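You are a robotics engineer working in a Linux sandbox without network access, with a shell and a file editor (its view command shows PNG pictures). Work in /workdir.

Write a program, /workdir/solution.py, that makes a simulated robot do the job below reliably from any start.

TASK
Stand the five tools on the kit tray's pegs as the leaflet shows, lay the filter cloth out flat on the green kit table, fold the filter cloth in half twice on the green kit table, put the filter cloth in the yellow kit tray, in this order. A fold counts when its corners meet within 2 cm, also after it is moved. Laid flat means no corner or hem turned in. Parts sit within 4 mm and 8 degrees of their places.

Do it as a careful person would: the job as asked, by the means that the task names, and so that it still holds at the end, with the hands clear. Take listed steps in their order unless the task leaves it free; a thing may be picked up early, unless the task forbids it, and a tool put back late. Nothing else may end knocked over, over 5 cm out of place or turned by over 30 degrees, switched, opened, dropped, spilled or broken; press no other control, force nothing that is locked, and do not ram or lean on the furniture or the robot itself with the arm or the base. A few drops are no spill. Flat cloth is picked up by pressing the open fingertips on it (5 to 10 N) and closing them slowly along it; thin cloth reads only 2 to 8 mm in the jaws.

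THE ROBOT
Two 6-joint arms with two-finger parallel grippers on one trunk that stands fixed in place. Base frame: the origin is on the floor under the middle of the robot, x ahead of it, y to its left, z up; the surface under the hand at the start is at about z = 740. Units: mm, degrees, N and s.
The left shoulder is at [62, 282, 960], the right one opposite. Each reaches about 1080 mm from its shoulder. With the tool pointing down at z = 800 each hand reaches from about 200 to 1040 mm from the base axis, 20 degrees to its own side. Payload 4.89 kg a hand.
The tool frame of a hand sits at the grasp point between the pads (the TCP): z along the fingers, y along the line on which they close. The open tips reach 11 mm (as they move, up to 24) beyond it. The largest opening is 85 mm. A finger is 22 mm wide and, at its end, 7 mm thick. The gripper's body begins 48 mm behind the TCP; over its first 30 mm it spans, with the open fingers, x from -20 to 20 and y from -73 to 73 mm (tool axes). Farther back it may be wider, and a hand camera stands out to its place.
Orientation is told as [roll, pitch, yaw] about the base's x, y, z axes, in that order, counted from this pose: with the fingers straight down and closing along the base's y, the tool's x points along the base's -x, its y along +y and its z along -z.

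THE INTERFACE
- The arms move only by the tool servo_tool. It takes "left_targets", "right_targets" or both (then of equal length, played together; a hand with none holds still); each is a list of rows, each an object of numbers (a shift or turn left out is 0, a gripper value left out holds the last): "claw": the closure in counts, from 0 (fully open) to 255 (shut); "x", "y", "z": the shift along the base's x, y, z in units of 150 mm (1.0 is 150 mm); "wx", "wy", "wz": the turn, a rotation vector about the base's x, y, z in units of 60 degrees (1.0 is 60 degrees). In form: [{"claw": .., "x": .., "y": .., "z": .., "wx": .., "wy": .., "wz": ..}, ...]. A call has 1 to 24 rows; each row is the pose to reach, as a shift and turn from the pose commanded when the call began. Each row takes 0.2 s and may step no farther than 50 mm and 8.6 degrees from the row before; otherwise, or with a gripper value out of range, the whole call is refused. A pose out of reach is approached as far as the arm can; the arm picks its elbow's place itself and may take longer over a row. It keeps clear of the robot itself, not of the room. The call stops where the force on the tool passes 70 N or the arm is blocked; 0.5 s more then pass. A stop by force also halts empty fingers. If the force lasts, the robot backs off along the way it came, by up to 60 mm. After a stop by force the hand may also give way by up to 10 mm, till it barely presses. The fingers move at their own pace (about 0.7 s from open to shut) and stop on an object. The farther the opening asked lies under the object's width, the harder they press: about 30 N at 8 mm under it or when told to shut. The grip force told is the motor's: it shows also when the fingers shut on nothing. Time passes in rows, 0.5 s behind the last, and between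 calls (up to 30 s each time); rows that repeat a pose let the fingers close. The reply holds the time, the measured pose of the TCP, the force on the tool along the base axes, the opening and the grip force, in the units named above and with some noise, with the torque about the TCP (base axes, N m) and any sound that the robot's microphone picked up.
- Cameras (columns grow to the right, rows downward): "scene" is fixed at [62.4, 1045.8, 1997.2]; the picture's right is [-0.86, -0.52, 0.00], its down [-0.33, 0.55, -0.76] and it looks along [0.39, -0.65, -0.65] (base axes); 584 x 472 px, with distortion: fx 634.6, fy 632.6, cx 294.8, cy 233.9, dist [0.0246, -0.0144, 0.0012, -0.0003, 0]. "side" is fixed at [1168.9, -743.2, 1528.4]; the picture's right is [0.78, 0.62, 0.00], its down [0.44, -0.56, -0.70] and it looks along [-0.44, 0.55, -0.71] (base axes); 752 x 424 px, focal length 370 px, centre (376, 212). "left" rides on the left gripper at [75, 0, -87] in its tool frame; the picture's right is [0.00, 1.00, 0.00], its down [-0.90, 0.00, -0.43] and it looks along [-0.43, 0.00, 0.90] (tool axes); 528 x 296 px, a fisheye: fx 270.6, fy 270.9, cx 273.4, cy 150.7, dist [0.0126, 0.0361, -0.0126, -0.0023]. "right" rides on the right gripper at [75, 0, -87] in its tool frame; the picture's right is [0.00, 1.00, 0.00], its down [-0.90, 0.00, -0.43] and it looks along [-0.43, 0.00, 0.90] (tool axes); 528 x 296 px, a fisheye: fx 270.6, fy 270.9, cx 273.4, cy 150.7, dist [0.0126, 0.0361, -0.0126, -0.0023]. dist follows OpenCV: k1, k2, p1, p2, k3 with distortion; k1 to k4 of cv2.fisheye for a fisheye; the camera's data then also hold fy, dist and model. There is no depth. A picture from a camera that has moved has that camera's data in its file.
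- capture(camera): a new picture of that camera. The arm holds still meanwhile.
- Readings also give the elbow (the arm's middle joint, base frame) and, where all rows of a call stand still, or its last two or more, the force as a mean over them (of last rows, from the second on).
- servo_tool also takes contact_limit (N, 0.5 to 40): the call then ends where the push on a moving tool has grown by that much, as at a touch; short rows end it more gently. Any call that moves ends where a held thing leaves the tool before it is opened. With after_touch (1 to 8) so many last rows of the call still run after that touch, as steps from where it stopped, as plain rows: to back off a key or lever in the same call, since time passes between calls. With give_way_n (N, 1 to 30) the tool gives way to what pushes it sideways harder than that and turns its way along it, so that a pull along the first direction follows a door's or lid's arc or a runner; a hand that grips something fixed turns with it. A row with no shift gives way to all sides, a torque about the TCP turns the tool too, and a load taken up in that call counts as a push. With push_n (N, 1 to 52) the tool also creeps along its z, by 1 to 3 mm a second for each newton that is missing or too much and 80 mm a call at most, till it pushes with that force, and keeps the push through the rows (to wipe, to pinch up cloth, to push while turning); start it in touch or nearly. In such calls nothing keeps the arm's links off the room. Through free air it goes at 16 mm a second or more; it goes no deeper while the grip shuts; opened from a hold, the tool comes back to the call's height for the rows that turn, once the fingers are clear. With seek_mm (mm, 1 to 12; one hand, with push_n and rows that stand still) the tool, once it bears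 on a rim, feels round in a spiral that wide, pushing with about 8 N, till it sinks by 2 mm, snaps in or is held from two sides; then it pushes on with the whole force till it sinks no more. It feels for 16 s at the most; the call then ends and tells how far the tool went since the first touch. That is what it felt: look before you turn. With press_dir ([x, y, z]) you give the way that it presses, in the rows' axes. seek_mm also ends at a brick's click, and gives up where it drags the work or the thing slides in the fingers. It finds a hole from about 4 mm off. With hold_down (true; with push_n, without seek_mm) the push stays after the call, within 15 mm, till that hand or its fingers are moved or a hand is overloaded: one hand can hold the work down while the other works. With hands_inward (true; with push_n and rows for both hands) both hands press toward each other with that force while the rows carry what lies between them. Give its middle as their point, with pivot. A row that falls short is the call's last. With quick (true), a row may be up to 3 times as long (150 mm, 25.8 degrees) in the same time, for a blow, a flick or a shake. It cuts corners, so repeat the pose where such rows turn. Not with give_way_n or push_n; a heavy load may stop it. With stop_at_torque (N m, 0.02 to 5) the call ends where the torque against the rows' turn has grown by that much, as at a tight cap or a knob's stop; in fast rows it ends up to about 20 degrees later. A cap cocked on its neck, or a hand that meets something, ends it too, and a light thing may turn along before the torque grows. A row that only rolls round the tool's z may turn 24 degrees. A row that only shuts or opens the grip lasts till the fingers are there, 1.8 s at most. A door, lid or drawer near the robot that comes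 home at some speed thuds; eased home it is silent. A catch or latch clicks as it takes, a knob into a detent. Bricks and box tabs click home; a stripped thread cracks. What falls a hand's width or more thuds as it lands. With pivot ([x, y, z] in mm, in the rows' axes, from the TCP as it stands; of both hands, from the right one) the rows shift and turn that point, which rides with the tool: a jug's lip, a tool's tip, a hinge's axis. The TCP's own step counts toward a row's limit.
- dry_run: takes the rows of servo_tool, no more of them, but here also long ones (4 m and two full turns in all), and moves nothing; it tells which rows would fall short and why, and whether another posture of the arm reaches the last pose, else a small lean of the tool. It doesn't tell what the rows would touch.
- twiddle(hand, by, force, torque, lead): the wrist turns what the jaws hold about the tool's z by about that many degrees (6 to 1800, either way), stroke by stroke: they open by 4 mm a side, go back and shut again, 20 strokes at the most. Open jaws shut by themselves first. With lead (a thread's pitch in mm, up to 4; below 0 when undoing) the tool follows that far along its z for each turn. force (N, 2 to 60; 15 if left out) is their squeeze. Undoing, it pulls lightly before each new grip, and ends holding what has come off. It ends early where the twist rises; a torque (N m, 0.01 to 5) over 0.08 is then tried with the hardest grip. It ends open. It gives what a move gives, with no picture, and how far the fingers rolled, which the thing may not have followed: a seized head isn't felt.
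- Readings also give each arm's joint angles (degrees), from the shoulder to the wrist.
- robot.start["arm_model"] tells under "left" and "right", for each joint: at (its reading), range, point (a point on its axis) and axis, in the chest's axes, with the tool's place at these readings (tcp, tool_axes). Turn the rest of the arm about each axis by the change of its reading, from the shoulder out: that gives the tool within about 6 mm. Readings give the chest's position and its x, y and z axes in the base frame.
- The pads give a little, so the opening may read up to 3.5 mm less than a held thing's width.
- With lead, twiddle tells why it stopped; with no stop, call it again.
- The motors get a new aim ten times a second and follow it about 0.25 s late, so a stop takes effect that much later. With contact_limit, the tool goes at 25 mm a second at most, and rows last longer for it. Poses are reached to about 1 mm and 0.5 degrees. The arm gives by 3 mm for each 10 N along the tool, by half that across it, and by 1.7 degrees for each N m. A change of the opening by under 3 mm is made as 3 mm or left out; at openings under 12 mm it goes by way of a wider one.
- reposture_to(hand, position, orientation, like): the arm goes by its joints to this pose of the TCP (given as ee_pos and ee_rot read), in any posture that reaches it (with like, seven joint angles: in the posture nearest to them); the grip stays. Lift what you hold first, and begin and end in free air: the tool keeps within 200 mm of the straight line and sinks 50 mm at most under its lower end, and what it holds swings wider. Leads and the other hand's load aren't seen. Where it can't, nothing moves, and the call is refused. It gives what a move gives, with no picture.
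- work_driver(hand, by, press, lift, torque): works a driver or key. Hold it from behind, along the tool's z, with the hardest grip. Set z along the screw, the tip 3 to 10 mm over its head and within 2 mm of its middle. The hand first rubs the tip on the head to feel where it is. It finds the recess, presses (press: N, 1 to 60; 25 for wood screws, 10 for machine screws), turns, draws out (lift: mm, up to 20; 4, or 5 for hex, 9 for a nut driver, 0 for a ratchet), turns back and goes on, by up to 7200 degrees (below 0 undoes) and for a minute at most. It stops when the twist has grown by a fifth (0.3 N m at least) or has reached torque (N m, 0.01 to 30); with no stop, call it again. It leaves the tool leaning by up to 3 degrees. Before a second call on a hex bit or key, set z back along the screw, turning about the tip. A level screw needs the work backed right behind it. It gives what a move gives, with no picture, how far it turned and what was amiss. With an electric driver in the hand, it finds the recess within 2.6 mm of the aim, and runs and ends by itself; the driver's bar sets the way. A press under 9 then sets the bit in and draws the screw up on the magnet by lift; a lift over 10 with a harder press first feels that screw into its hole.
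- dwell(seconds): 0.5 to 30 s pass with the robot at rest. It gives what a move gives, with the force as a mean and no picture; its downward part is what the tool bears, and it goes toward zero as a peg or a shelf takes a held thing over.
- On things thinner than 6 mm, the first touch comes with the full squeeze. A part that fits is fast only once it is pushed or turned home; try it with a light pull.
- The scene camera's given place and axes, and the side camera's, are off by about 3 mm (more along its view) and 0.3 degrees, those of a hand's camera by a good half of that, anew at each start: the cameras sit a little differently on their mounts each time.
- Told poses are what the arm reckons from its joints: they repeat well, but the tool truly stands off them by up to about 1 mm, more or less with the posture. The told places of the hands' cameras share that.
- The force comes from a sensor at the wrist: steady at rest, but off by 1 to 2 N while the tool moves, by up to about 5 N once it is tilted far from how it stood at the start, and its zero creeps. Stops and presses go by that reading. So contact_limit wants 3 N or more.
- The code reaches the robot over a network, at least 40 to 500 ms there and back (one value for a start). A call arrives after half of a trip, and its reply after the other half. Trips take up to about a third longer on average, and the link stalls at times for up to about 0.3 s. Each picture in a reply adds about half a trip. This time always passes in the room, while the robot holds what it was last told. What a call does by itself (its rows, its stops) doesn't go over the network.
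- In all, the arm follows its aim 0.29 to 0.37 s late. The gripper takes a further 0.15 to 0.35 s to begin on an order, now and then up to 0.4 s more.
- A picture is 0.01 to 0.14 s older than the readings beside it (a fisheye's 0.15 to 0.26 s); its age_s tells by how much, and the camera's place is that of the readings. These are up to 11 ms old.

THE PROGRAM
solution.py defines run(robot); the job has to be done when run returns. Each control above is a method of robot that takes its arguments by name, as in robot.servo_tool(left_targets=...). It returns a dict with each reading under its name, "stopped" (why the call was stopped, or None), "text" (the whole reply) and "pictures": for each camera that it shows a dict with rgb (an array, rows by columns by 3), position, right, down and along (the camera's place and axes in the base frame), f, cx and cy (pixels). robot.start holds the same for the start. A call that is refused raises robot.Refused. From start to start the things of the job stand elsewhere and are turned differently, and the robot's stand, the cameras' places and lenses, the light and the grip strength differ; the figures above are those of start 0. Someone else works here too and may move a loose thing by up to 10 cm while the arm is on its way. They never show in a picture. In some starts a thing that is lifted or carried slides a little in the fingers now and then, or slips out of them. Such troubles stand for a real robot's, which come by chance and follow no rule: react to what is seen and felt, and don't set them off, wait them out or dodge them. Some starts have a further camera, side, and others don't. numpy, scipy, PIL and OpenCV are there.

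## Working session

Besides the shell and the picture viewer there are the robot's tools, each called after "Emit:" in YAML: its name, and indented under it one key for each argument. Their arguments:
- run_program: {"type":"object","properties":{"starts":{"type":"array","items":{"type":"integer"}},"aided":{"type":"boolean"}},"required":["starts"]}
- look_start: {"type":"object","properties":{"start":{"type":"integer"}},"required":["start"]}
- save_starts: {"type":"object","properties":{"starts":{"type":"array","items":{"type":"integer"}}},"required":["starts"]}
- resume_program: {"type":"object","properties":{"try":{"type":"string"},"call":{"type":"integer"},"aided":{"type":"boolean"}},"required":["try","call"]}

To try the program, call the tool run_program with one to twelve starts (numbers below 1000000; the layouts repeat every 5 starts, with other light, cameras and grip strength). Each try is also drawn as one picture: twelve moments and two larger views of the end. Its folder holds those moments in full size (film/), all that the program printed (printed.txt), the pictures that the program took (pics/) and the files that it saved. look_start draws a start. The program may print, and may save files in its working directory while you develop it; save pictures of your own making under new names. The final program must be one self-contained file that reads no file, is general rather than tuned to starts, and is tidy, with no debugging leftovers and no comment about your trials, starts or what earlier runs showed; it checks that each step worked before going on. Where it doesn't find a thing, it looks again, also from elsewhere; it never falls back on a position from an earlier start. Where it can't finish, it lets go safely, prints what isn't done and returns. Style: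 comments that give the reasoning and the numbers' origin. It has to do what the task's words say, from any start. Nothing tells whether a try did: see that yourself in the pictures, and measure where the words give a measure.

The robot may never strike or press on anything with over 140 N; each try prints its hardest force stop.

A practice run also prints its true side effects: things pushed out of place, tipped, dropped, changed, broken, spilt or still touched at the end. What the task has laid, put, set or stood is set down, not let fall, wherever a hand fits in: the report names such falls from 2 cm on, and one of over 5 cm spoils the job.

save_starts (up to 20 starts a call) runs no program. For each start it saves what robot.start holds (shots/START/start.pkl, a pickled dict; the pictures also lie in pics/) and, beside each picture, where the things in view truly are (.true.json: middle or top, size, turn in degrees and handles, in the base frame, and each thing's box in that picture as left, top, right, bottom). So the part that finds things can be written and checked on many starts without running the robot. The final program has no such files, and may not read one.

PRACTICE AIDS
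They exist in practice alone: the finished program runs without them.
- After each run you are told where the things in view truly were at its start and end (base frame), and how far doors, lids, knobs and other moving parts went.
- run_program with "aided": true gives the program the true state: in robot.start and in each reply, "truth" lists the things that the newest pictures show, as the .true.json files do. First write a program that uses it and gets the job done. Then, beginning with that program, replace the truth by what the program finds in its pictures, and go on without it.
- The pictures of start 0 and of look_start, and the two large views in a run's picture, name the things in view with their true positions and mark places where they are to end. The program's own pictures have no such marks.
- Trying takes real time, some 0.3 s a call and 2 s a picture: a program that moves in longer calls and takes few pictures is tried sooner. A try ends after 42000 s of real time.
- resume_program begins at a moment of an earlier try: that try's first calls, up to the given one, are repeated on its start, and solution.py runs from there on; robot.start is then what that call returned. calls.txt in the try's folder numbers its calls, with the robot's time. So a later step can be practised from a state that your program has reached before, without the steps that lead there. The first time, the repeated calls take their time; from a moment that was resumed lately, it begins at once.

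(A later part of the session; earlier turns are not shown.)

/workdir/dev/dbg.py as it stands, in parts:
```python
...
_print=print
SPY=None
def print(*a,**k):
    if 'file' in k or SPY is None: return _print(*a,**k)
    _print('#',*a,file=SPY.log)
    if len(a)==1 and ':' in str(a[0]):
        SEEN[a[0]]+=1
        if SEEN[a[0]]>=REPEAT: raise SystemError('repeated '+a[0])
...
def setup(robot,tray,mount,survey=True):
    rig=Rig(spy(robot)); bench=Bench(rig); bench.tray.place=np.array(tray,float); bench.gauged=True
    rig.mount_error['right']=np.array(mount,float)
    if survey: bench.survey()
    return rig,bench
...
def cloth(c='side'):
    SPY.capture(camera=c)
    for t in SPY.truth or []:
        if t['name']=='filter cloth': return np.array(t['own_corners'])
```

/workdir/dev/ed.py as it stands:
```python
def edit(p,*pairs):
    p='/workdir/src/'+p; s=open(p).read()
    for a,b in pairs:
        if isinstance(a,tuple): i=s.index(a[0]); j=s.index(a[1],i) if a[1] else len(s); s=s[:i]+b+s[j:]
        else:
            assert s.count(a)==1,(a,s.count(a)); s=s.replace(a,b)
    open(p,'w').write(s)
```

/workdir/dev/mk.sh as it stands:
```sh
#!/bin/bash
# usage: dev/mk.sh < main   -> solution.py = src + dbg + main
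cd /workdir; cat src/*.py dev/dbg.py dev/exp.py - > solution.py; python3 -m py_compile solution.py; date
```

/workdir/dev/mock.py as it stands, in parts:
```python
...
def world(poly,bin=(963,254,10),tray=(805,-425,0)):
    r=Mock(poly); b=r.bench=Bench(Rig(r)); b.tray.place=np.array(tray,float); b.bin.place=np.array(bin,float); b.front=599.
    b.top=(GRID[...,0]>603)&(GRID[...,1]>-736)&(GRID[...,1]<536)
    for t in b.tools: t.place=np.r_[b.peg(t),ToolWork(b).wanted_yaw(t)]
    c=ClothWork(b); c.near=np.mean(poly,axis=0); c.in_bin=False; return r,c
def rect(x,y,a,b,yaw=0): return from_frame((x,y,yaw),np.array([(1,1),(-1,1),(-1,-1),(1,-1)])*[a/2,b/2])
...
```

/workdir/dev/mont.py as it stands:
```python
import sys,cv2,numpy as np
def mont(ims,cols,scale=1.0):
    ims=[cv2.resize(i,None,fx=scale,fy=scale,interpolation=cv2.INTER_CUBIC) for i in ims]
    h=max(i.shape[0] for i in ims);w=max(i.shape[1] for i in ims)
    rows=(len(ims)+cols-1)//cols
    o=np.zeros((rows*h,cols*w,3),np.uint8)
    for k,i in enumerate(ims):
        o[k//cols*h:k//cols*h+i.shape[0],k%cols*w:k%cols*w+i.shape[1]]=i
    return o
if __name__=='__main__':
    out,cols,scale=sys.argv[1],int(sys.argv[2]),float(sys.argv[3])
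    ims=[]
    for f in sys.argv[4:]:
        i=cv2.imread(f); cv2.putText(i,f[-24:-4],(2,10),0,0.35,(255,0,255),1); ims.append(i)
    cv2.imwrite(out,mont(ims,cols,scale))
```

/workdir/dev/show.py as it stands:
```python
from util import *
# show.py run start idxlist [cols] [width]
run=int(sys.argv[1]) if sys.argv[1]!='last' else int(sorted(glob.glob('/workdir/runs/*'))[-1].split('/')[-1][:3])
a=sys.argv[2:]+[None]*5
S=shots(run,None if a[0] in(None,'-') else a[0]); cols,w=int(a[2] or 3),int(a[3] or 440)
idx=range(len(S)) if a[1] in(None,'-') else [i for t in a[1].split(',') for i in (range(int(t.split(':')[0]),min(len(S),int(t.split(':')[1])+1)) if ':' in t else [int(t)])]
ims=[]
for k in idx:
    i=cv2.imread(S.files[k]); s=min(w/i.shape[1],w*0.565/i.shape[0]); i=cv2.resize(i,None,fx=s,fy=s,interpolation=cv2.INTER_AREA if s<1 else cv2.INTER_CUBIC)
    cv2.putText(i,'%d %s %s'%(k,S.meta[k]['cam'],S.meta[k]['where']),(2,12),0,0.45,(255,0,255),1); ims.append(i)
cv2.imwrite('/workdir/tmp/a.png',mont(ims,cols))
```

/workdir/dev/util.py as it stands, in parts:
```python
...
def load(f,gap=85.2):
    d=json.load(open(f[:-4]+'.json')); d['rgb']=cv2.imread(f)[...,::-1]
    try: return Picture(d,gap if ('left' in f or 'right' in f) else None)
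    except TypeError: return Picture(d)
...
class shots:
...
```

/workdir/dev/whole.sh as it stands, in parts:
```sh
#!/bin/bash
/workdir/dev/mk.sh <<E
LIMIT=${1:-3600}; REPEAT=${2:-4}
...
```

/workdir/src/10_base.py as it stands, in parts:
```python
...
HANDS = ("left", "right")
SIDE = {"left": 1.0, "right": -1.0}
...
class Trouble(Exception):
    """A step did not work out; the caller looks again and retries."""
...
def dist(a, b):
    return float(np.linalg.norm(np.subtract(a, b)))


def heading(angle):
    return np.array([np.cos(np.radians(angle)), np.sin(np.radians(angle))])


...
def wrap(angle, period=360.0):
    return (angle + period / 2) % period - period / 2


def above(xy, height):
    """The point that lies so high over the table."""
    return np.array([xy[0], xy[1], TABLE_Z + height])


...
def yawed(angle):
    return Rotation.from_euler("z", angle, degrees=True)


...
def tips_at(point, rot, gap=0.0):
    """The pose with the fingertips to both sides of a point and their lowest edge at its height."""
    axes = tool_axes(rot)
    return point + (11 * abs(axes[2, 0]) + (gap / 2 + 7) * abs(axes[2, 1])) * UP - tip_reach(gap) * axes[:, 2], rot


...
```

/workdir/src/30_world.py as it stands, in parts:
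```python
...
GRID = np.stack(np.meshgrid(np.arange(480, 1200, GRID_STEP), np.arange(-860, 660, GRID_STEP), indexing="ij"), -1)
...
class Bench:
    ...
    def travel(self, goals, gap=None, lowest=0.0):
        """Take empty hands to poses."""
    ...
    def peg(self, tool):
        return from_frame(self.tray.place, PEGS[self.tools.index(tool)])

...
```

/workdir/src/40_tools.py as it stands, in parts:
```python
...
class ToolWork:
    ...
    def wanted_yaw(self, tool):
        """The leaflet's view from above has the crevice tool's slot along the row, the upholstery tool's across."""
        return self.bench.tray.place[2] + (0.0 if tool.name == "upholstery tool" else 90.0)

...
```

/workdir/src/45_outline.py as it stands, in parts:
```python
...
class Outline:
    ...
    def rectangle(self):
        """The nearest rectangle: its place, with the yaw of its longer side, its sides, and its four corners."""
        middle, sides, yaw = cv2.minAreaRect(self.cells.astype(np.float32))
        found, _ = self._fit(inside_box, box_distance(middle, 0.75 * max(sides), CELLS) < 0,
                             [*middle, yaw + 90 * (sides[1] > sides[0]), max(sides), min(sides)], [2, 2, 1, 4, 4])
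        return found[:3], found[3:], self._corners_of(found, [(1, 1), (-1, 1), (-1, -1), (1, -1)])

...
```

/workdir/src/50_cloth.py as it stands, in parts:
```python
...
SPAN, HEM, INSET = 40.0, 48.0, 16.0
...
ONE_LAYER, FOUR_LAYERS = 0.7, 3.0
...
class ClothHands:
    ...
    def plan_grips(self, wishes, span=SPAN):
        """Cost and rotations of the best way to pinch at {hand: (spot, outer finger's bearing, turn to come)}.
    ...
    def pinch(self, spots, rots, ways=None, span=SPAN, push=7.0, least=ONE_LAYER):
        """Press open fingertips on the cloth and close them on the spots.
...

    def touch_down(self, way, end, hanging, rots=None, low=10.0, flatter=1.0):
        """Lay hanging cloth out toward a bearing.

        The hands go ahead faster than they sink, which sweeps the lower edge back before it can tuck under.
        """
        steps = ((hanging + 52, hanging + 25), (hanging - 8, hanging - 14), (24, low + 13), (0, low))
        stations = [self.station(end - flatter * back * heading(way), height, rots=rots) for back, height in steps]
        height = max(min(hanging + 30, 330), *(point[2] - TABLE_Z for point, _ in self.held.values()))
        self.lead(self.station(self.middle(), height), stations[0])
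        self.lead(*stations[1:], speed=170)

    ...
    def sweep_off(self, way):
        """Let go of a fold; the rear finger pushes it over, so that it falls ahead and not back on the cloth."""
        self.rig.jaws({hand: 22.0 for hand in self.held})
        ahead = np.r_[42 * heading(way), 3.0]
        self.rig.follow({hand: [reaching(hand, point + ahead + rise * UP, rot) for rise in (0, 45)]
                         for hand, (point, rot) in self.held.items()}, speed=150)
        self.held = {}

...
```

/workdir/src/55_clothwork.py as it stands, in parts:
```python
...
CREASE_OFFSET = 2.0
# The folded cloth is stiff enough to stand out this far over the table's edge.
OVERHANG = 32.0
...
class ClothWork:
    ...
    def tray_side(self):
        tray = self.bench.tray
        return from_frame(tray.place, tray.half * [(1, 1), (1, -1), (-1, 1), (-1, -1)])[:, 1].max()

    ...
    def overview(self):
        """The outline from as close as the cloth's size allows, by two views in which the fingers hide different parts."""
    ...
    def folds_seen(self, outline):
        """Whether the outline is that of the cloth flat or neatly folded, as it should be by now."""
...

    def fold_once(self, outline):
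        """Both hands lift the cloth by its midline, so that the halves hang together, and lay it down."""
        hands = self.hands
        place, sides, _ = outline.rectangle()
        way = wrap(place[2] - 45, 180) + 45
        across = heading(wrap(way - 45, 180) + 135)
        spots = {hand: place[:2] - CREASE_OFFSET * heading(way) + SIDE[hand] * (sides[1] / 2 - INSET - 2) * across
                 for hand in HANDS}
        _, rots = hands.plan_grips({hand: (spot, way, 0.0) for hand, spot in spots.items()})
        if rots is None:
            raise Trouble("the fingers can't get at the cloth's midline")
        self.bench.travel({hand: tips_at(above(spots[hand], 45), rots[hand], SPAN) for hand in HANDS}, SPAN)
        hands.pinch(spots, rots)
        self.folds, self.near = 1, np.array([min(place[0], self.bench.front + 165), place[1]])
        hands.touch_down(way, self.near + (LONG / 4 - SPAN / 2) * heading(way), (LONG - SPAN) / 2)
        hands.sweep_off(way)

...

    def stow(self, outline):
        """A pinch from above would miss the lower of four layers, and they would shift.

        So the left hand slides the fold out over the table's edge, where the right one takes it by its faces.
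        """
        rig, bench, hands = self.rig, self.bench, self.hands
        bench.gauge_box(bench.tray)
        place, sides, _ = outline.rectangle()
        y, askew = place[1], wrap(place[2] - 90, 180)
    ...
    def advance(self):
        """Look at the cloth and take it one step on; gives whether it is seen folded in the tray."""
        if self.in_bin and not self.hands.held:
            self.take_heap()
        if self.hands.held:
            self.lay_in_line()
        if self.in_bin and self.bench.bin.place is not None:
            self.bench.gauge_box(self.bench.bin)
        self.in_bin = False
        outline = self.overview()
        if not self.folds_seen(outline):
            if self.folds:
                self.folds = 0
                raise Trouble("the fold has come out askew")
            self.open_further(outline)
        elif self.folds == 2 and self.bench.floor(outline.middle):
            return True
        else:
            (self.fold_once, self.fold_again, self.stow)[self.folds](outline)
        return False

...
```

```bash
cd /workdir; cat dev/mock.py; cat dev/exp.py | head -60; python3 - <<'E'
import pickle
m=pickle.load(open('/workdir/runs/029_start6/meta.pkl','rb'))
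print(m[45]['mount'], m[45]['n'])
for t in m[45]['truth']: print(t)
E
```

```text
# kinematic mock: cloth is a flat polygon drawn on a green table; catches typos and reach problems
from util import *
import util
G=Rig.__init__.__globals__
class Mock:
    class Refused(Exception): pass
    def __init__(s,poly):
        s.poly=np.array(poly,float); s.p={h:(PARKED[h][0].copy(),facing(0)) for h in HANDS}; s.g={h:85. for h in HANDS}; s.start=s.state(); s.t=0; s.bench=None; s.v=False
    def state(s):
        d={'stopped':None}
        for h in HANDS: d.update({h+'_ee_pos':s.p[h][0],h+'_ee_rot':s.p[h][1].as_euler('xyz',degrees=True),h+'_finger_gap':max(s.g[h],3.5),h+'_contact_force':[0,0,0],h+'_grasp_force':0})
        return d
    def servo_tool(s,**k):
        import sys
        f=sys._getframe(1); n=[]
        while f:
            if f.f_code.co_name not in('play','follow','move','shift'): n.append(f.f_code.co_name)
            f=f.f_back
        P={}
        for h in HANDS:
            o,r=s.p[h]; P[h]=[]
            for row in k.get(h+'_targets',[]):
                q=(o+150*np.array([row[a] for a in 'xyz']),Rotation.from_rotvec([60*row['w'+a] for a in 'xyz'],degrees=True)*r)
                assert dist(q[0],s.p[h][0])<50.01 and np.degrees((q[1]*s.p[h][1].inv()).magnitude())<8.61,n
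                s.p[h]=q; s.g[h]=85.2*(1-row['claw']/255) if 'claw' in row else s.g[h]; P[h].append((*q,s.g[h]))
            if P[h]:
                m=min(reach_margin(h,*q[:2]) for q in P[h]); c=min(clearance(s.bench.obstacles(),*hand_spheres(*q)) for q in P[h])
                if m<0 or c<3 or s.v: print('  ',n[:2],h,'margin %.0f clear %.0f'%(m,c),s.p[h][0]-[0,0,740],s.p[h][1].as_euler('xyz',degrees=True))
        N=max(map(len,P.values())); s.t+=0.2*N+1
        for i in range(N):
            (a,ra),(b,rb)=[hand_spheres(*(P[h][i] if P[h] else (*s.p[h],s.g[h]))) for h in HANDS]
            d=(np.linalg.norm(a[:,None]-b,axis=-1)-ra[:,None]-rb).min()
            if d<20: print('   HANDS CLOSE',n[:2],d); break
        return s.state()
    def capture(s,camera):
        pos,rot=s.p[camera]; A=tool_axes(rot); ax=CAMERA_AXES@A.T
        d=dict(rgb=np.zeros((296,528,3),np.uint8),position=pos+A@CAMERA_IN_TOOL,right=ax[0],down=ax[1],along=ax[2],f=270.,cx=273,cy=150,dist=[0,0,0,0],model='fisheye')
        p=Picture(d,0); xy=p.on_level(np.stack(np.meshgrid(np.arange(528),np.arange(296)),-1),0); im=d['rgb']; im[:]=(130,120,110); im[xy[...,0]>603]=TABLE_RGB
        m=cv2.fillPoly(np.zeros((2000,2000),np.uint8),[np.round(s.poly+[0,1000]).astype(np.int32)],1); ij=np.clip(np.round(xy+[0,1000]),0,1999).astype(int)
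        for b,c in((s.bench.tray,(240,200,40)),(s.bench.bin,(20,90,200))): im[box_distance(b.place,b.half,xy)<0]=c
        im[m[ij[...,1],ij[...,0]]>0]=(210,195,170)
        return {'pictures':{camera:d}}
def world(poly,bin=(963,254,10),tray=(805,-425,0)):
    r=Mock(poly); b=r.bench=Bench(Rig(r)); b.tray.place=np.array(tray,float); b.bin.place=np.array(bin,float); b.front=599.
    b.top=(GRID[...,0]>603)&(GRID[...,1]>-736)&(GRID[...,1]<536)
    for t in b.tools: t.place=np.r_[b.peg(t),ToolWork(b).wanted_yaw(t)]
    c=ClothWork(b); c.near=np.mean(poly,axis=0); c.in_bin=False; return r,c
def rect(x,y,a,b,yaw=0): return from_frame((x,y,yaw),np.array([(1,1),(-1,1),(-1,-1),(1,-1)])*[a/2,b/2])
if __name__=='__main__':
  for bin in ((963,254,10),(932,172,1)):
    for name,poly,folds in (('dogear',[(788+175,-150+146-30),(788+175-30,-150+146),*rect(788,-150,349,291)[1:]],0),('half',rect(740,100,160,340,10),0),('tri',[(620,0),(640,380),(800,150)],0),
        ('flat',rect(788,-150,349,291),0),('flat2',rect(759,-105,291,349),0),('once',rect(764,-150,172,292),1),('once2',rect(760,-110,292,172),1),('twice',rect(692,-120,143,172),2)):
        r,c=world(poly,bin); c.folds=folds; print('==',name)
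        for i in range(1+(name=='dogear')): c.advance()
        print('t',int(r.t))
    r,c=world(rect(930,250,120,200),bin); c.in_bin=True; print('== heap'); c.take_heap(); c.lay_in_line(); c.bench.gauge_box(c.bench.bin); print(c.bench.bin.place)

def press_drag(b,paths,rots=None,force=4,step=12):
    rots=rots or {h:facing(0) for h in paths}
    R={h:within_reach(h,above(max(p,key=lambda q:dist(q,arm_base(h)[:2])),60),rots[h]) for h,p in paths.items()}
    b.follow({h:[(above(p[0],80),R[h]),(above(p[0],30),R[h])] for h,p in paths.items()},gap=0)
    n=[int(max(dist(p[i],p[i+1]) for p in paths.values())/step)+1 for i in range(len(next(iter(paths.values())))-1)]
    b.play({h:[(above(p[0],30),R[h],None)]*2+[(above(np.add(p[i],np.subtract(p[i+1],p[i])*k/m),30),R[h],None) for i,m in enumerate(n) for k in range(1,m+1)] for h,p in paths.items()},push_n=force,press_dir=[0,0,-1])
    b.follow({h:[(b.aim[h][0]+50*UP,R[h])] for h in paths})
def tipto(p,rot): return (np.asarray(p,float)-23.6*tool_axes(rot)[:,2],rot)
def sideways(h,lean): return facing(-90*SIDE[h],lean,0)
def rep(c='side'):
    C=cloth(c)
    if C is not None:
        t=[t for t in SPY.truth if t['name']=='filter cloth'][0]
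        _print(SPY.n,(C-[0,0,740]).astype(int).tolist(),[int(dist(C[i],C[i-3])) for i in range(4)],t['lies_open'],t['top_z']-740,'gaps',SPY.last['left_finger_gap'],SPY.last['right_finger_gap'])
    return C
def pinch_rot(h,p,inward):
    c=[(lean+0.05*abs(wrap(yaw-outward(h,p))),facing(yaw,s*lean)) for yaw in (bearing(inward)+90,bearing(inward)-90) for s in (1,-1) for lean in range(0,45,3) if reach_margin(h,above(p,90),facing(yaw,s*lean))>6]
    return min(c,key=lambda t:t[0])[1]
def tips(p,hgt,rot,gap):
    A=tool_axes(rot); return (above(p,hgt+11*abs(A[2,0])+(gap/2+7)*abs(A[2,1]))-tip_reach(gap)*A[:,2],rot)
def hem_pinch(b,G,span=40,out=2,push=7):
    R={h:pinch_rot(h,*g) for h,g in G.items()}
    mid=lambda h,g:G[h][0]+G[h][1]*(span-out-g/2)
    b.follow({h:[tips(mid(h,span),60,R[h],span),tips(mid(h,span),6,R[h],span)] for h in G},gap=span)
    gs=[span]*2+list(np.linspace(span,0,7)[1:])
    b.play({h:[(*tips(mid(h,g0),6,R[h],span),g) for g0,g in zip([span]+gs,gs+[0])] for h in G},push_n=push,press_dir=[0,0,-1])
    return R
def look(b,h,xy,hgt=150,yaw=0,lean=0):
    p=above(xy,hgt); b.move(h,p,within_reach(h,p,facing(yaw,lean)),gap=85); return rep(h)
def unpinch(b,G,span=44,push=5):
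    R={h:b.aim[h][1] for h in G}
    gs=[None]*2+list(np.linspace(0,span,7)[1:])+[span]
    b.play({h:[(*tips(G[h][0]-G[h][1]*(g0 or 0)/2,6,R[h],0),g) for g0,g in zip([0]+gs,gs)] for h in G},push_n=push,press_dir=[0,0,-1])
    b.follow({h:[(b.aim[h][0]+60*UP,within_reach(h,b.aim[h][0]+60*UP,R[h]))] for h in G})
def mid_pinch(b,P,R,span=40,push=7):
    b.follow({h:[tips(P[h],60,R[h],span),tips(P[h],7,R[h],span)] for h in P},gap=span)
    b.play({h:[(*b.aim[h],g) for g in [span]*2+list(np.linspace(span,0,6)[1:])] for h in P},push_n=push,press_dir=[0,0,-1])
def overview(b,xy,hgt=200):
    b.follow({'left':[(above(b.pos('left'),150),b.aim['left'][1]),(above((660,200),200),facing(-45))],'right':[(above(b.pos('right'),150),within_reach('right',above(b.pos('right'),150),b.aim['right'][1])),(above(np.add(xy,(35,0)),hgt),facing(0,-10))]},gap=85)
    return rep('right')[:,:2]
[ 0.79018159 -0.57820334  1.58009428  0.02113027 -0.10375686 -0.03741329] 202
{'name': 'crevice tool', 'centre': [918.0, -324.0, 811.0], 'size': [38.0, 38.0, 135.0], 'yaw': -89.0, 'tilt': 0, 'foot_top_z': [744.0, 879.0]}
{'name': 'blower cone', 'centre': [918.0, -368.0, 796.0], 'size': [38.0, 38.0, 104.0], 'yaw': -58.0, 'tilt': 0, 'foot_top_z': [744.0, 848.0]}
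{'name': 'dusting brush', 'centre': [918.0, -422.0, 782.0], 'size': [55.0, 55.0, 76.0], 'yaw': -29.0, 'tilt': 0, 'foot_top_z': [744.0, 820.0]}
{'name': 'stepped adaptor', 'centre': [919.0, -476.0, 785.0], 'size': [38.0, 38.0, 82.0], 'yaw': -15.0, 'tilt': 0, 'foot_top_z': [744.0, 826.0]}
{'name': 'upholstery tool', 'centre': [919.0, -522.0, 781.0], 'size': [38.0, 64.0, 74.0], 'yaw': -86.0, 'tilt': 0, 'foot_top_z': [744.0, 818.0]}
{'name': 'filter cloth', 'centre': [756.0, -108.0, 742.0], 'corners': [[849.0, -252.0, 751.0], [842.0, 42.0, 752.0], [666.0, 41.0, 742.0], [673.0, -257.0, 741.0]], 'top_z': 755.0, 'own_corners': [[666.0, 41.0, 742.0], [673.0, -257.0, 741.0], [678.0, -260.0, 741.0], [671.0, 38.0, 741.0]], 'lies_open': 0.51}
{'name': 'green kit table', 'top': [965.0, -100.0, 740.0], 'size': [1280.0, 710.0], 'yaw': -90.0}
{'name': 'yellow kit tray', 'top': [763.0, -425.0, 744.0], 'size': [246.0, 220.0], 'yaw': -90.0}
{'name': 'cloth bin', 'centre': [950.0, 227.0, 762.0], 'size': [270.0, 220.0, 45.0], 'yaw': -86.0, 'tilt': 0, 'foot_top_z': [740.0, 785.0]}
{'name': 'kit tray', 'centre': [805.0, -425.0, 755.0], 'size': [254.0, 314.0, 30.0], 'yaw': -90.0, 'tilt': 0, 'foot_top_z': [740.0, 770.0]}
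```

```bash
cd /workdir; python3 dev/show.py 29 - 44,45,46,47,50,51 2 700
```

```text
(no output)
```

View /workdir/tmp/a.png

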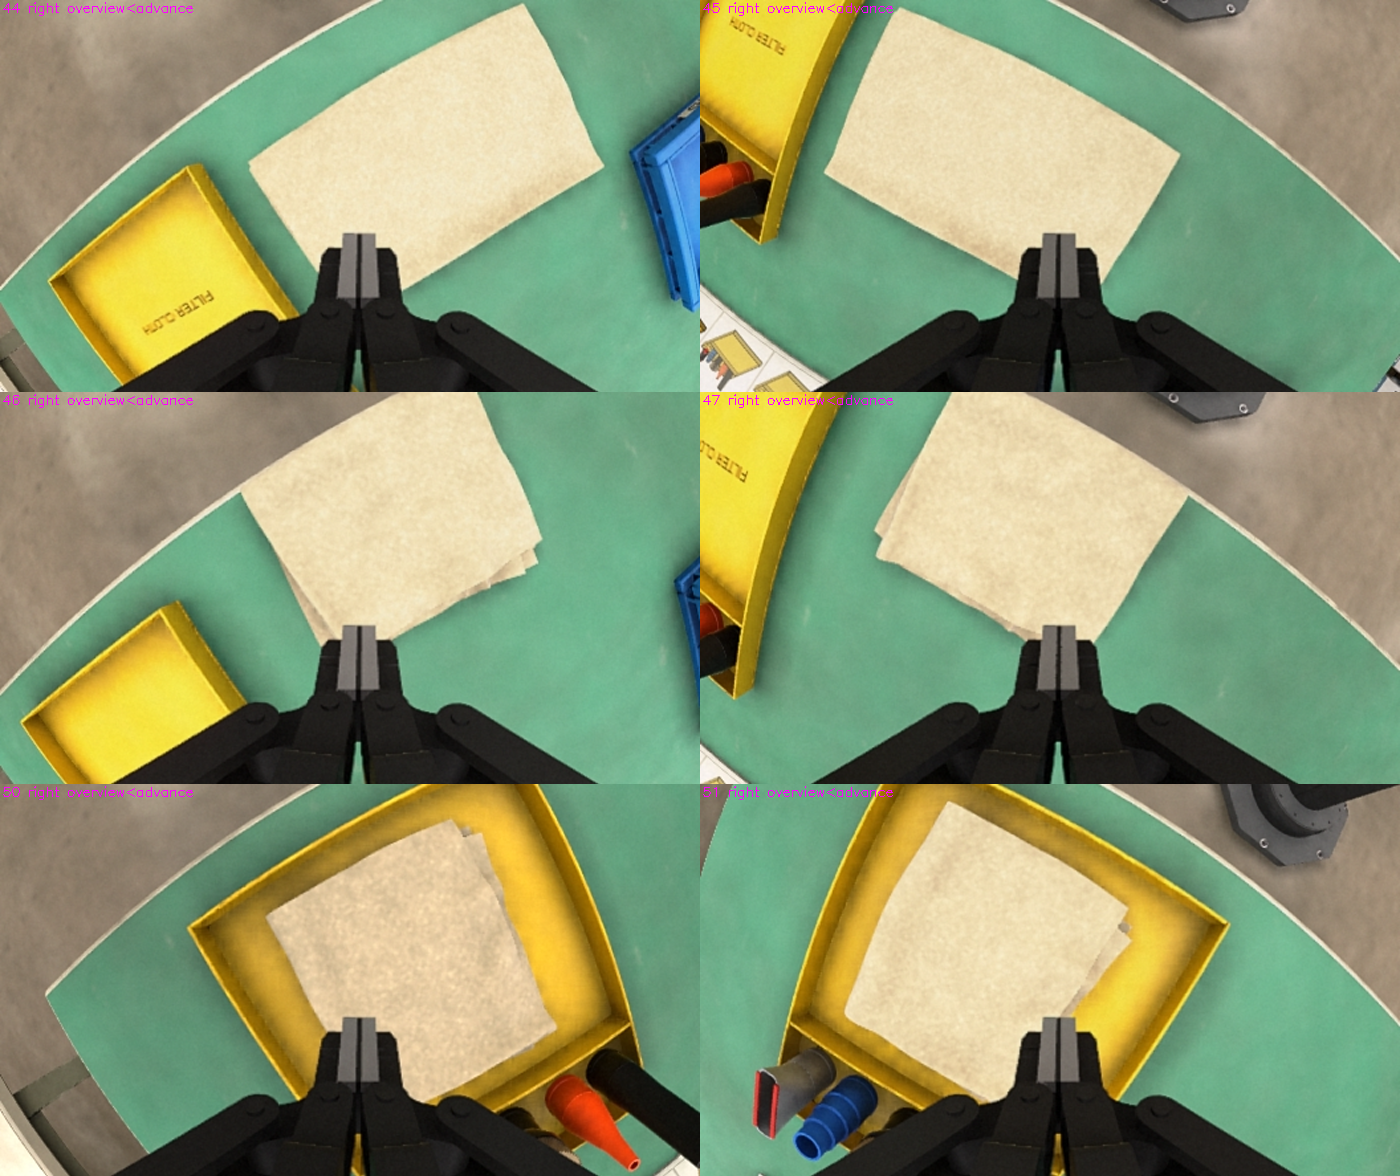

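```bash
cd /workdir; mkdir -p old; cp -r src old/src_029; cat > /tmp/e.py <<'E'
import sys; sys.path.insert(0,'/workdir/dev')
from ed import edit
edit('55_clothwork.py',
(('    def fold_once(self','    def stow(self'),'''    def fold(self, outline):
        """Both hands lift the cloth by its midline, so that the halves hang together, and lay it down."""
        hands, front = self.hands, self.bench.front
        place, sides, _ = outline.rectangle()
        along, span = wrap(place[2] - 45, 180) + 45, FOLD_SPANS[self.folds]
        # The second fold is turned to end near the table's edge, where both hands get at it.
        turn, way = (-along, 180.0) if self.folds else (0.0, along)
        crease = place[:2] - CREASE_OFFSET * heading(way - turn)
        spots = {hand: crease + SIDE[hand] * (sides[1] / 2 - INSET - 2) * heading(along + 90) for hand in HANDS}
        _, rots = hands.plan_grips({hand: (spot, along, turn) for hand, spot in spots.items()}, span)
        if rots is None:
            raise Trouble("the fingers can't get at the cloth's midline")
        self.bench.travel({hand: tips_at(above(spots[hand], 45), rots[hand], span) for hand in HANDS}, span)
        hands.pinch(spots, rots, span=span, least=(ONE_LAYER, FOUR_LAYERS)[self.folds])
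        self.near = np.array([front + 100, max(self.tray_side() + 130, -120.0)] if self.folds
                             else [min(place[0], front + 165), place[1]])
        self.folds += 1
        hands.touch_down(way, self.near + (sides[0] / 4 - span / 2) * heading(way), (sides[0] - span) / 2,
                         along + turn + 90, {hand: yawed(turn) * rot for hand, rot in rots.items()})
        hands.sweep_off(way)

'''),
('(self.fold_once, self.fold_again, self.stow)[self.folds](outline)','(self.fold, self.fold, self.stow)[self.folds](outline)'),
('# The folded cloth is stiff','''# It takes a wide pinch to draw up both layers for the second fold.
FOLD_SPANS = (SPAN, 80.0)
# The folded cloth is stiff'''))
edit('50_cloth.py',
('def touch_down(self, way, end, hanging, rots=None,','def touch_down(self, way, end, hanging, across=None, rots=None,'),
('height, rots=rots) for back','height, across, rots) for back'))
E
python3 /tmp/e.py; cat > /tmp/m.py <<'E'
from mock import *
for name,poly,folds in (('flat',rect(788,-150,349,291),0),('flat2',rect(759,-105,291,349),0),('once',rect(756,-106,177,297),1),('once2',rect(760,-110,292,172),1)):
    r,c=world(poly); r.v=True; c.folds=folds; print('==',name); c.advance()
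E
cd dev; PYTHONPATH=. python3 /tmp/m.py | grep -v overview
```

```text
Traceback (most recent call last):
  File "/tmp/m.py", line 1, in <module>
    from mock import *
  File "/workdir/dev/mock.py", line 2, in <module>
    from util import *
  File "/workdir/dev/util.py", line 1, in <module>
    import sys,glob,json,os,cv2,numpy as np
ModuleNotFoundError: No module named 'cv2'
```

```bash
echo "PYTHONPATH=$PYTHONPATH"; cd /workdir; grep -n "def fold" src/55_clothwork.py; cp /tmp/m.py dev/m.py; python3 dev/m.py | grep -v overview
```

```text
85:    def folds_seen(self, outline):
255:    def fold(self, outline):
== flat
   ['travel', 'travel_alone'] right margin 104 clear 200 [ 744. -245.  280.] [  0.  14. -30.]
   ['travel', 'travel_alone'] right margin 24 clear 208 [744. -55. 280.] [ 0. 14. 30.]
folds 0 excess [-2.  2.] fill 0.997 flaws [50, 66, 82, 66] [ 787. -150.  180.]
   ['travel', 'fold'] left margin 73 clear 109 [785.  -21.   67.3] [  0.   0. -90.]
   ['travel', 'fold'] right margin 38 clear 21 [ 785.  -274.4   69.1] [  0. -12. -90.]
   ['pinch', 'fold'] left margin 77 clear 107 [785.  -21.   29.3] [  0.   0. -90.]
   ['pinch', 'fold'] right margin 176 clear 9 [ 785.  -274.4   31.1] [  0. -12. -90.]
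   ['pinch', 'fold'] left margin 77 clear 107 [785.  -21.   29.3] [  0.   0. -90.]
   ['pinch', 'fold'] right margin 176 clear 9 [ 785.  -274.4   31.1] [  0. -12. -90.]
   ['lead', 'touch_down'] left margin 44 clear 130 [625.  -21.  202.7] [  0.   0. -90.]
   ['lead', 'touch_down'] right margin 139 clear 17 [ 625.  -274.1  204.4] [ -0. -12. -90.]
   ['lead', 'touch_down'] left margin 37 clear 83 [831.  -21.   33.7] [  0.   0. -90.]
   ['lead', 'touch_down'] right margin 131 clear 9 [ 831.  -274.1   35.4] [ -0. -12. -90.]
   ['jaws', 'sweep_off'] left margin 37 clear 83 [831.  -21.   33.7] [  0.   0. -90.]
   ['jaws', 'sweep_off'] right margin 131 clear 9 [ 831.  -274.1   35.4] [ -0. -12. -90.]
   ['sweep_off', 'fold'] left margin 9 clear 74 [871.5 -20.2  82.4] [  3.5  -1.9 -90.1]
   ['sweep_off', 'fold'] right margin 84 clear 9 [ 873.  -274.1   83.4] [ -0. -12. -90.]
== flat2
   ['travel', 'travel_alone'] right margin 95 clear 200 [ 744. -200.  280.] [  0.  14. -30.]
   ['travel', 'travel_alone'] right margin 13 clear 229 [744. -10. 280.] [ 0. 12. 30.]
folds 0 excess [ 0. -2.] fill 1.000 flaws [82, 62, 86, 86] [ 758. -106.   90.]
   ['travel', 'fold'] left margin 145 clear 150 [ 631.  -108.    67.3] [0. 0. 0.]
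   ['travel', 'fold'] right margin 17 clear 135 [ 885.  -108.    67.3] [ 0.  0. -0.]
   ['pinch', 'fold'] left margin 149 clear 135 [ 631.  -108.    29.3] [0. 0. 0.]
   ['pinch', 'fold'] right margin 44 clear 134 [ 885.  -108.    29.3] [ 0.  0. -0.]
   ['pinch', 'fold'] left margin 149 clear 135 [ 631.  -108.    29.3] [0. 0. 0.]
   ['pinch', 'fold'] right margin 44 clear 134 [ 885.  -108.    29.3] [ 0.  0. -0.]
   ['lead', 'touch_down'] left margin 18 clear 157 [ 631.  -245.5  203.7] [0. 0. 0.]
   ['lead', 'touch_down'] right margin 11 clear 68 [ 885.  -245.5  203.7] [0. 0. 0.]
   ['lead', 'touch_down'] left margin 36 clear 151 [631.  -38.5  33.7] [0. 0. 0.]
   ['lead', 'touch_down'] right margin 16 clear 79 [885.  -38.5  33.7] [0. 0. 0.]
   ['jaws', 'sweep_off'] left margin 195 clear 207 [631.  -38.5  33.7] [0. 0. 0.]
   ['jaws', 'sweep_off'] right margin 16 clear 88 [885.  -38.5  33.7] [0. 0. 0.]
   ['sweep_off', 'fold'] left margin 208 clear 227 [631.    3.5  81.7] [0. 0. 0.]
   ['sweep_off', 'fold'] right margin 12 clear 54 [883.5   2.7  82.5] [ 1.8 -3.6 -0.1]
== once
   ['travel', 'travel_alone'] right margin 116 clear 171 [ 744. -176.  215.] [  0.  14. -30.]
   ['travel', 'travel_alone'] right margin 39 clear 208 [744. -36. 215.] [ 0. 14. 30.]
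folds 1 excess [2. 2.] fill 0.999 flaws [62, 62, 54, 54] [ 756. -106.   90.]
   ['travel', 'fold'] left margin 146 clear 139 [ 684.3 -104.    60. ] [  0. -12.   0.]
   ['travel', 'fold'] right margin 43 clear 139 [ 825.9 -104.    58.7] [-0.  4.  0.]
   ['pinch', 'fold'] left margin 150 clear 125 [ 684.3 -104.    22. ] [  0. -12.   0.]
   ['pinch', 'fold'] right margin 82 clear 125 [ 825.9 -104.    20.7] [-0.  4.  0.]
   ['pinch', 'fold'] left margin 150 clear 125 [ 684.3 -104.    22. ] [  0. -12.   0.]
   ['pinch', 'fold'] right margin 82 clear 125 [ 825.9 -104.    20.7] [-0.  4.  0.]
   ['lead', 'touch_down'] left margin 38 clear 159 [825.  -46.1 157.4] [  0. -12. -90.]
   ['lead', 'touch_down'] right margin 58 clear 118 [ 825.  -190.6  156.4] [  0.   4. -90.]
   ['lead', 'touch_down'] left margin 58 clear 170 [666.  -46.1  35.4] [ -0. -12. -90.]
   ['lead', 'touch_down'] right margin 134 clear 91 [ 666.  -190.6   34.4] [  0.   4. -90.]
   ['jaws', 'sweep_off'] left margin 193 clear 202 [666.  -46.1  35.4] [ -0. -12. -90.]
   ['jaws', 'sweep_off'] right margin 286 clear 90 [ 666.  -190.6   34.4] [  0.   4. -90.]
   ['sweep_off', 'fold'] left margin 210 clear 219 [624.  -46.1  83.4] [ -0. -12. -90.]
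   ['sweep_off', 'fold'] right margin 306 clear 91 [ 624.  -190.6   82.4] [  0.   4. -90.]
== once2
   ['travel', 'travel_alone'] right margin 117 clear 171 [ 744. -180.  215.] [  0.  14. -30.]
   ['travel', 'travel_alone'] right margin 41 clear 206 [744. -40. 215.] [ 0. 14. 30.]
folds 1 excess [-2. -2.] fill 0.997 flaws [26, 42, 42, 26] [ 760. -110.  180.]
   ['travel', 'fold'] left margin 81 clear 118 [762. -43.  58.] [  0.   0. -90.]
   ['travel', 'fold'] right margin 56 clear 102 [ 762.  -177.9   58.7] [ 0. -4. 90.]
   ['pinch', 'fold'] left margin 86 clear 126 [762. -43.  20.] [  0.   0. -90.]
   ['pinch', 'fold'] right margin 191 clear 65 [ 762.  -177.9   20.7] [ 0. -4. 90.]
   ['pinch', 'fold'] left margin 86 clear 126 [762. -43.  20.] [  0.   0. -90.]
   ['pinch', 'fold'] right margin 191 clear 65 [ 762.  -177.9   20.7] [ 0. -4. 90.]
   ['lead', 'touch_down'] left margin 9 clear 150 [824.  -53.  153.7] [  0.   0. -90.]
   ['lead', 'touch_down'] right margin 113 clear 103 [ 824.  -188.6  154.4] [-0. -4. 90.]
   ['lead', 'touch_down'] left margin 29 clear 177 [667.  -53.   33.7] [  0.   0. -90.]
   ['lead', 'touch_down'] right margin 135 clear 75 [ 667.  -188.6   34.4] [-0. -4. 90.]
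   ['jaws', 'sweep_off'] left margin 157 clear 215 [667.  -53.   33.7] [  0.   0. -90.]
   ['jaws', 'sweep_off'] right margin 284 clear 75 [ 667.  -188.6   34.4] [-0. -4. 90.]
   ['sweep_off', 'fold'] left margin 173 clear 228 [625.  -53.   81.7] [  0.   0. -90.]
   ['sweep_off', 'fold'] right margin 304 clear 77 [ 625.  -188.6   82.4] [-0. -4. 90.]
```

```bash
cd /workdir; cat > dev/exp.py <<'E'

def rep(c=None):
    c=c or ('side' if 'side' in SPY.start['pictures'] or HASSIDE else 'scene')
    C=cloth(c)
    if C is not None:
        t=[t for t in SPY.truth if t['name']=='filter cloth'][0]
        _print(SPY.n,(C-[0,0,740]).astype(int).tolist(),'spread',int(max(dist(a,b) for a in C for b in C)),t['lies_open'],t['top_z']-740,'gaps',SPY.last['left_finger_gap'],SPY.last['right_finger_gap'])
    return C
HASSIDE=False
def watch(cls,*names,cam=None):
    for n in names:
        def w(self,*a,_f=getattr(cls,n),**k):
            try: return _f(self,*a,**k)
            finally: _print(_f.__name__,end=' '); rep(cam)
        setattr(cls,n,w)
def quick(robot,tray,mount,bin,near,folds):
    rig,b=setup(robot,tray,mount,False); b.bin.place=np.array(bin,float); b.front=599.
    b.top=(GRID[...,0]>603)&(GRID[...,1]>-736)&(GRID[...,1]<536)
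    for t in b.tools: t.place=np.r_[b.peg(t),ToolWork(b).wanted_yaw(t)]
    c=ClothWork(b); c.near=np.array(near,float); c.in_bin=False; c.folds=folds; return c
E
dev/mk.sh <<'E'
LIMIT=900
def run(robot):
    c=quick(robot,(805,-424,0),[0.79,-0.578,1.58,0.021,-0.104,-0.037],(950,227,4),(756,-106),1)
    watch(ClothHands,'pinch','lead','sweep_off',cam='left')
    try:
        c.advance()
        _print(c.folds_seen(c.overview()))
    except Trouble as t: _print(t)
E
```

```text
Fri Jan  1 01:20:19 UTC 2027
```

Emit:
resume_program:
  try: "029_start6"
  call: 202
  aided: true

```text
start 6: the program ran to its end; ended at 477 s after 20 calls; force stops 0; side effects: none; picture: runs/030_start6/film.png
truly, at the start (base frame, mm): crevice tool middle [787.0, 369.0, 807.0], turned -104.0 degrees; blower cone middle [739.0, 152.0, 792.0], turned -63.0 degrees; dusting brush middle [762.0, 249.0, 778.0], turned -91.0 degrees; stepped adaptor middle [670.0, 136.0, 781.0], turned -77.0 degrees; upholstery tool middle [758.0, 64.0, 777.0], turned -94.0 degrees; filter cloth middle [931.0, 262.0, 774.0], its own corners [[874.0, 213.0, 749.0], [950.0, 145.0, 749.0], [971.0, 297.0, 805.0], [887.0, 375.0, 766.0]], 22% lying open; green kit table top [965.0, -100.0, 740.0], turned -90.0 degrees; yellow kit tray top [762.0, -425.0, 744.0], turned -90.0 degrees; cloth bin middle [950.0, 227.0, 762.0], turned -86.0 degrees
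truly, at the end (base frame, mm): crevice tool middle [918.0, -324.0, 811.0], turned -89.0 degrees; blower cone middle [918.0, -368.0, 796.0], turned -58.0 degrees; dusting brush middle [918.0, -422.0, 782.0], turned -29.0 degrees; stepped adaptor middle [919.0, -476.0, 785.0], turned -15.0 degrees; upholstery tool middle [919.0, -522.0, 781.0], turned -86.0 degrees; filter cloth middle [707.0, -123.0, 744.0], its own corners [[787.0, -46.0, 745.0], [772.0, -35.0, 743.0], [794.0, -52.0, 741.0], [788.0, -49.0, 744.0]], 27% lying open; green kit table top [965.0, -100.0, 740.0], turned -90.0 degrees; yellow kit tray top [763.0, -425.0, 744.0], turned -90.0 degrees; kit tray middle [805.0, -425.0, 755.0], turned -90.0 degrees; cloth bin middle [950.0, 227.0, 762.0], turned -86.0 degrees
pinch 8 [[663, 0, 2], [675, -223, 2], [677, -226, 1], [666, -1, 1]] spread 226 0.39 32.0 gaps 4.1 6.0
lead 10 [[827, -39, 12], [802, -32, 14], [801, -48, 1], [820, -45, 7]] spread 29 0.07 159.0 gaps 4.1 4.1
lead 12 [[786, -39, 6], [769, -29, 3], [792, -45, 1], [785, -41, 4]] spread 28 0.22 41.0 gaps 4.1 4.3
sweep_off 15 [[787, -46, 5], [772, -35, 3], [794, -52, 1], [788, -49, 4]] spread 27 0.27 26.0 gaps 22.0 21.6
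True
```

```bash
cd /workdir; cat runs/030_start6/log.txt | cut -c1-220; python3 dev/show.py 30 - 2:7 2 700; ls runs/030_start6/film
```

```text
1 t441/7 overview<advance L [580.7,459.8,250.2] [0,0,0] F[0,0,0] g0.0/14 R [744.4,-176.3,215.1] [0,14,-30] F[0,1,0] g0.0/16
2 PIC 0 right overview<advance [[666,41,2],[673,-257,1],[678,-260,1],[671,38,1]] 0.51 15.0
3 t444/17 overview<advance R [744.4,-36.2,214.4] [0,14,30] F[0,0,0] g0.0/16
4 PIC 1 right overview<advance [[666,41,2],[673,-257,1],[678,-260,1],[671,38,1]] 0.51 15.0
# folds 1 excess [4.6 7.7] fill 0.999 flaws [34, 104, 68, 106] [ 756.4 -106.6   91.1]
5 t449/34 fold<advance L [683.7,-106.4,58.4] [0,-4,1] F[0,0,0] g79.7/0 R [831.8,-103.8,59.7] [0,12,1] F[-1,0,1] g79.9/0
6 t450/39 pinch<w L [683.6,-106.5,21.3] [0,-4,1] F[0,0,0] g79.9/0 R [831.8,-103.6,22.3] [0,12,1] F[0,0,1] g79.9/0
7 t459/182 pinch<w L [684.8,-106.4,27.0] [0,-4,1] F[1,0,7] g4.1/20 R [831.8,-103.6,27.5] [0,12,1] F[-1,1,7] g6.0/6
8 PIC 2 left cloth<rep [[663,0,2],[675,-223,2],[677,-226,1],[666,-1,1]] 0.39 32.0
9 t463/262 lead<w L [826.3,-46.4,153.4] [0,-4,-90] F[0,-1,-1] g4.1/20 R [827.6,-196.8,155.8] [0,12,-90] F[0,0,0] g4.1/20
10 PIC 3 left cloth<rep [[827,-39,12],[802,-32,14],[801,-48,1],[820,-45,7]] 0.07 159.0
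11 t466/305 lead<w L [668.3,-46.6,36.1] [0,-4,-90] F[0,0,3] g4.1/20 R [668.4,-196.4,36.8] [0,12,-90] F[1,0,4] g4.3/20
12 PIC 4 left cloth<rep [[786,-39,6],[769,-29,3],[792,-45,1],[785,-41,4]] 0.22 41.0
13 t467/329 jaws<sweep_off L [668.2,-46.7,35.0] [0,-4,-90] F[0,0,0] g22.0/0 R [668.3,-196.5,34.9] [0,12,-90] F[0,0,1] g21.6/0
14 t469/343 sweep_off<w L [626.2,-46.5,82.6] [0,-4,-90] F[0,0,-1] g22.0/0 R [625.7,-196.3,83.1] [0,12,-90] F[0,-1,0] g21.6/0
15 PIC 5 left cloth<rep [[787,-46,5],[772,-35,3],[794,-52,1],[788,-49,4]] 0.27 26.0
16 t472/354 park<overview L [580.8,460.6,250.7] [0,0,0] F[0,0,0] g22.0/0
17 t475/361 overview R [722.1,-170.4,149.8] [0,14,-30] F[-1,1,0] g0.0/16
18 PIC 6 right overview [[787,-46,5],[772,-35,3],[794,-52,1],[788,-49,4]] 0.27 26.0
19 t477/371 overview R [721.8,-69.7,148.8] [0,14,30] F[0,0,0] g0.0/16
20 PIC 7 right overview [[787,-46,5],[772,-35,3],[794,-52,1],[788,-49,4]] 0.27 26.0
# folds 2 excess [9.7 8.5] fill 1.003 flaws [56, 59, 123, 276] [ 704.6 -123.9   83.3]
00_0s.png
01_28s.png
02_53s.png
03_76s.png
04_101s.png
05_131s.png
06_156s.png
07_197s.png
08_250s.png
09_312s.png
10_388s.png
11_477s.png
```

View /workdir/tmp/a.png

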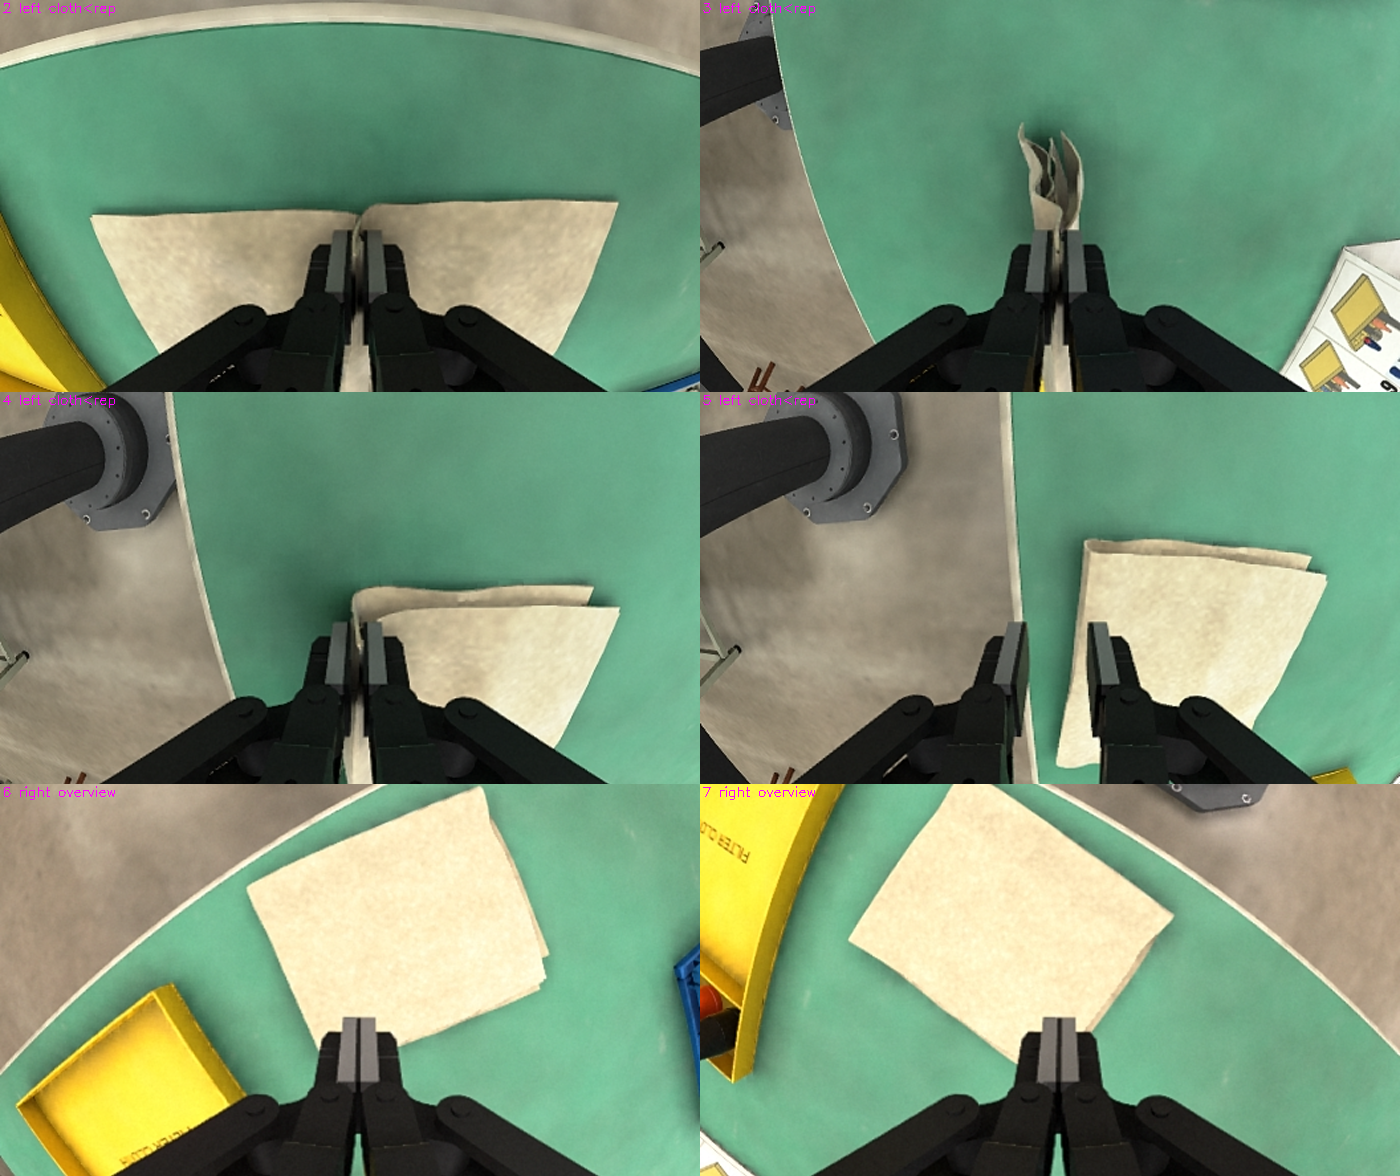

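```bash
cd /workdir; cat > dev/zoom.py <<'E'
from util import *
# zoom.py run idx:x0,y0,x1,y1 ...
S=shots(int(sys.argv[1])); ims=[]
for a in sys.argv[2:]:
    k,b=a.split(':'); x0,y0,x1,y1=map(int,b.split(',')); i=cv2.imread(S.files[int(k)])[y0:y1,x0:x1]; s=min(600/i.shape[1],450/i.shape[0])
    i=cv2.resize(i,None,fx=s,fy=s,interpolation=cv2.INTER_CUBIC); o=np.zeros((450,600,3),np.uint8); o[:i.shape[0],:i.shape[1]]=i[:450,:600]; ims.append(o)
cv2.imwrite('/workdir/tmp/a.png',mont(ims,2))
E
python3 dev/zoom.py 30 2:220,135,320,210 3:210,85,330,185 4:250,130,410,200 5:260,90,400,170; for r in 017 022 023; do grep -h "^[0-9]* \[\[" runs/${r}_*/printed.txt | head -12; echo; done
```

```text
5 [[861, -199, 1], [671, -198, 1], [671, -205, 2], [857, -201, 1]] [190, 7, 186, 4] 0.33 84.0 gaps 80.1 4.1
7 [[769, -189, 4], [754, -191, 5], [742, -200, 9], [768, -192, 13]] [15, 15, 27, 9] 0.08 159.0 gaps 80.1 4.1
8 [[774, -189, 4], [753, -191, 5], [739, -198, 10], [772, -193, 12]] [21, 16, 33, 9] 0.07 159.0 gaps 80.1 4.1
13 [[623, -196, 5], [619, -197, 7], [621, -203, 9], [625, -200, 5]] [4, 6, 6, 4] 0.27 28.0 gaps 85.2 85.2
14 [[623, -196, 5], [619, -197, 7], [621, -203, 9], [625, -200, 5]] [4, 6, 6, 4] 0.27 28.0 gaps 85.2 85.2

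5 [[811, -188, 7], [791, -190, 9], [783, -198, 14], [812, -193, 16]] [20, 12, 29, 10] 0.08 165.0 gaps 80.1 5.6
10 [[772, -198, 2], [769, -193, 1], [760, -205, 1], [767, -198, 6]] [5, 15, 11, 6] 0.26 27.0 gaps 80.1 85.2
14 [[725, -198, 2], [722, -193, 1], [713, -205, 1], [719, -199, 6]] [5, 15, 9, 7] 0.26 25.0 gaps 70.7 85.2
15 [[725, -198, 2], [722, -193, 1], [713, -205, 1], [719, -199, 6]] [5, 15, 9, 7] 0.26 25.0 gaps 70.7 85.2

4 [[724, -198, 2], [721, -193, 1], [712, -205, 1], [719, -198, 6]] [5, 15, 11, 6] 0.26 25.0 gaps 70.0 4.1
6 [[829, -215, 16], [827, -235, 18], [835, -235, 23], [834, -214, 24]] [20, 9, 21, 9] 0.08 177.0 gaps 70.0 3.6
8 [[847, -249, 1], [837, -255, 1], [845, -263, 1], [846, -248, 2]] [11, 11, 15, 1] 0.2 81.0 gaps 70.0 3.6
13 [[841, -344, 7], [832, -347, 6], [843, -355, 5], [839, -354, 9]] [9, 13, 5, 10] 0.26 33.0 gaps 70.0 85.2
```

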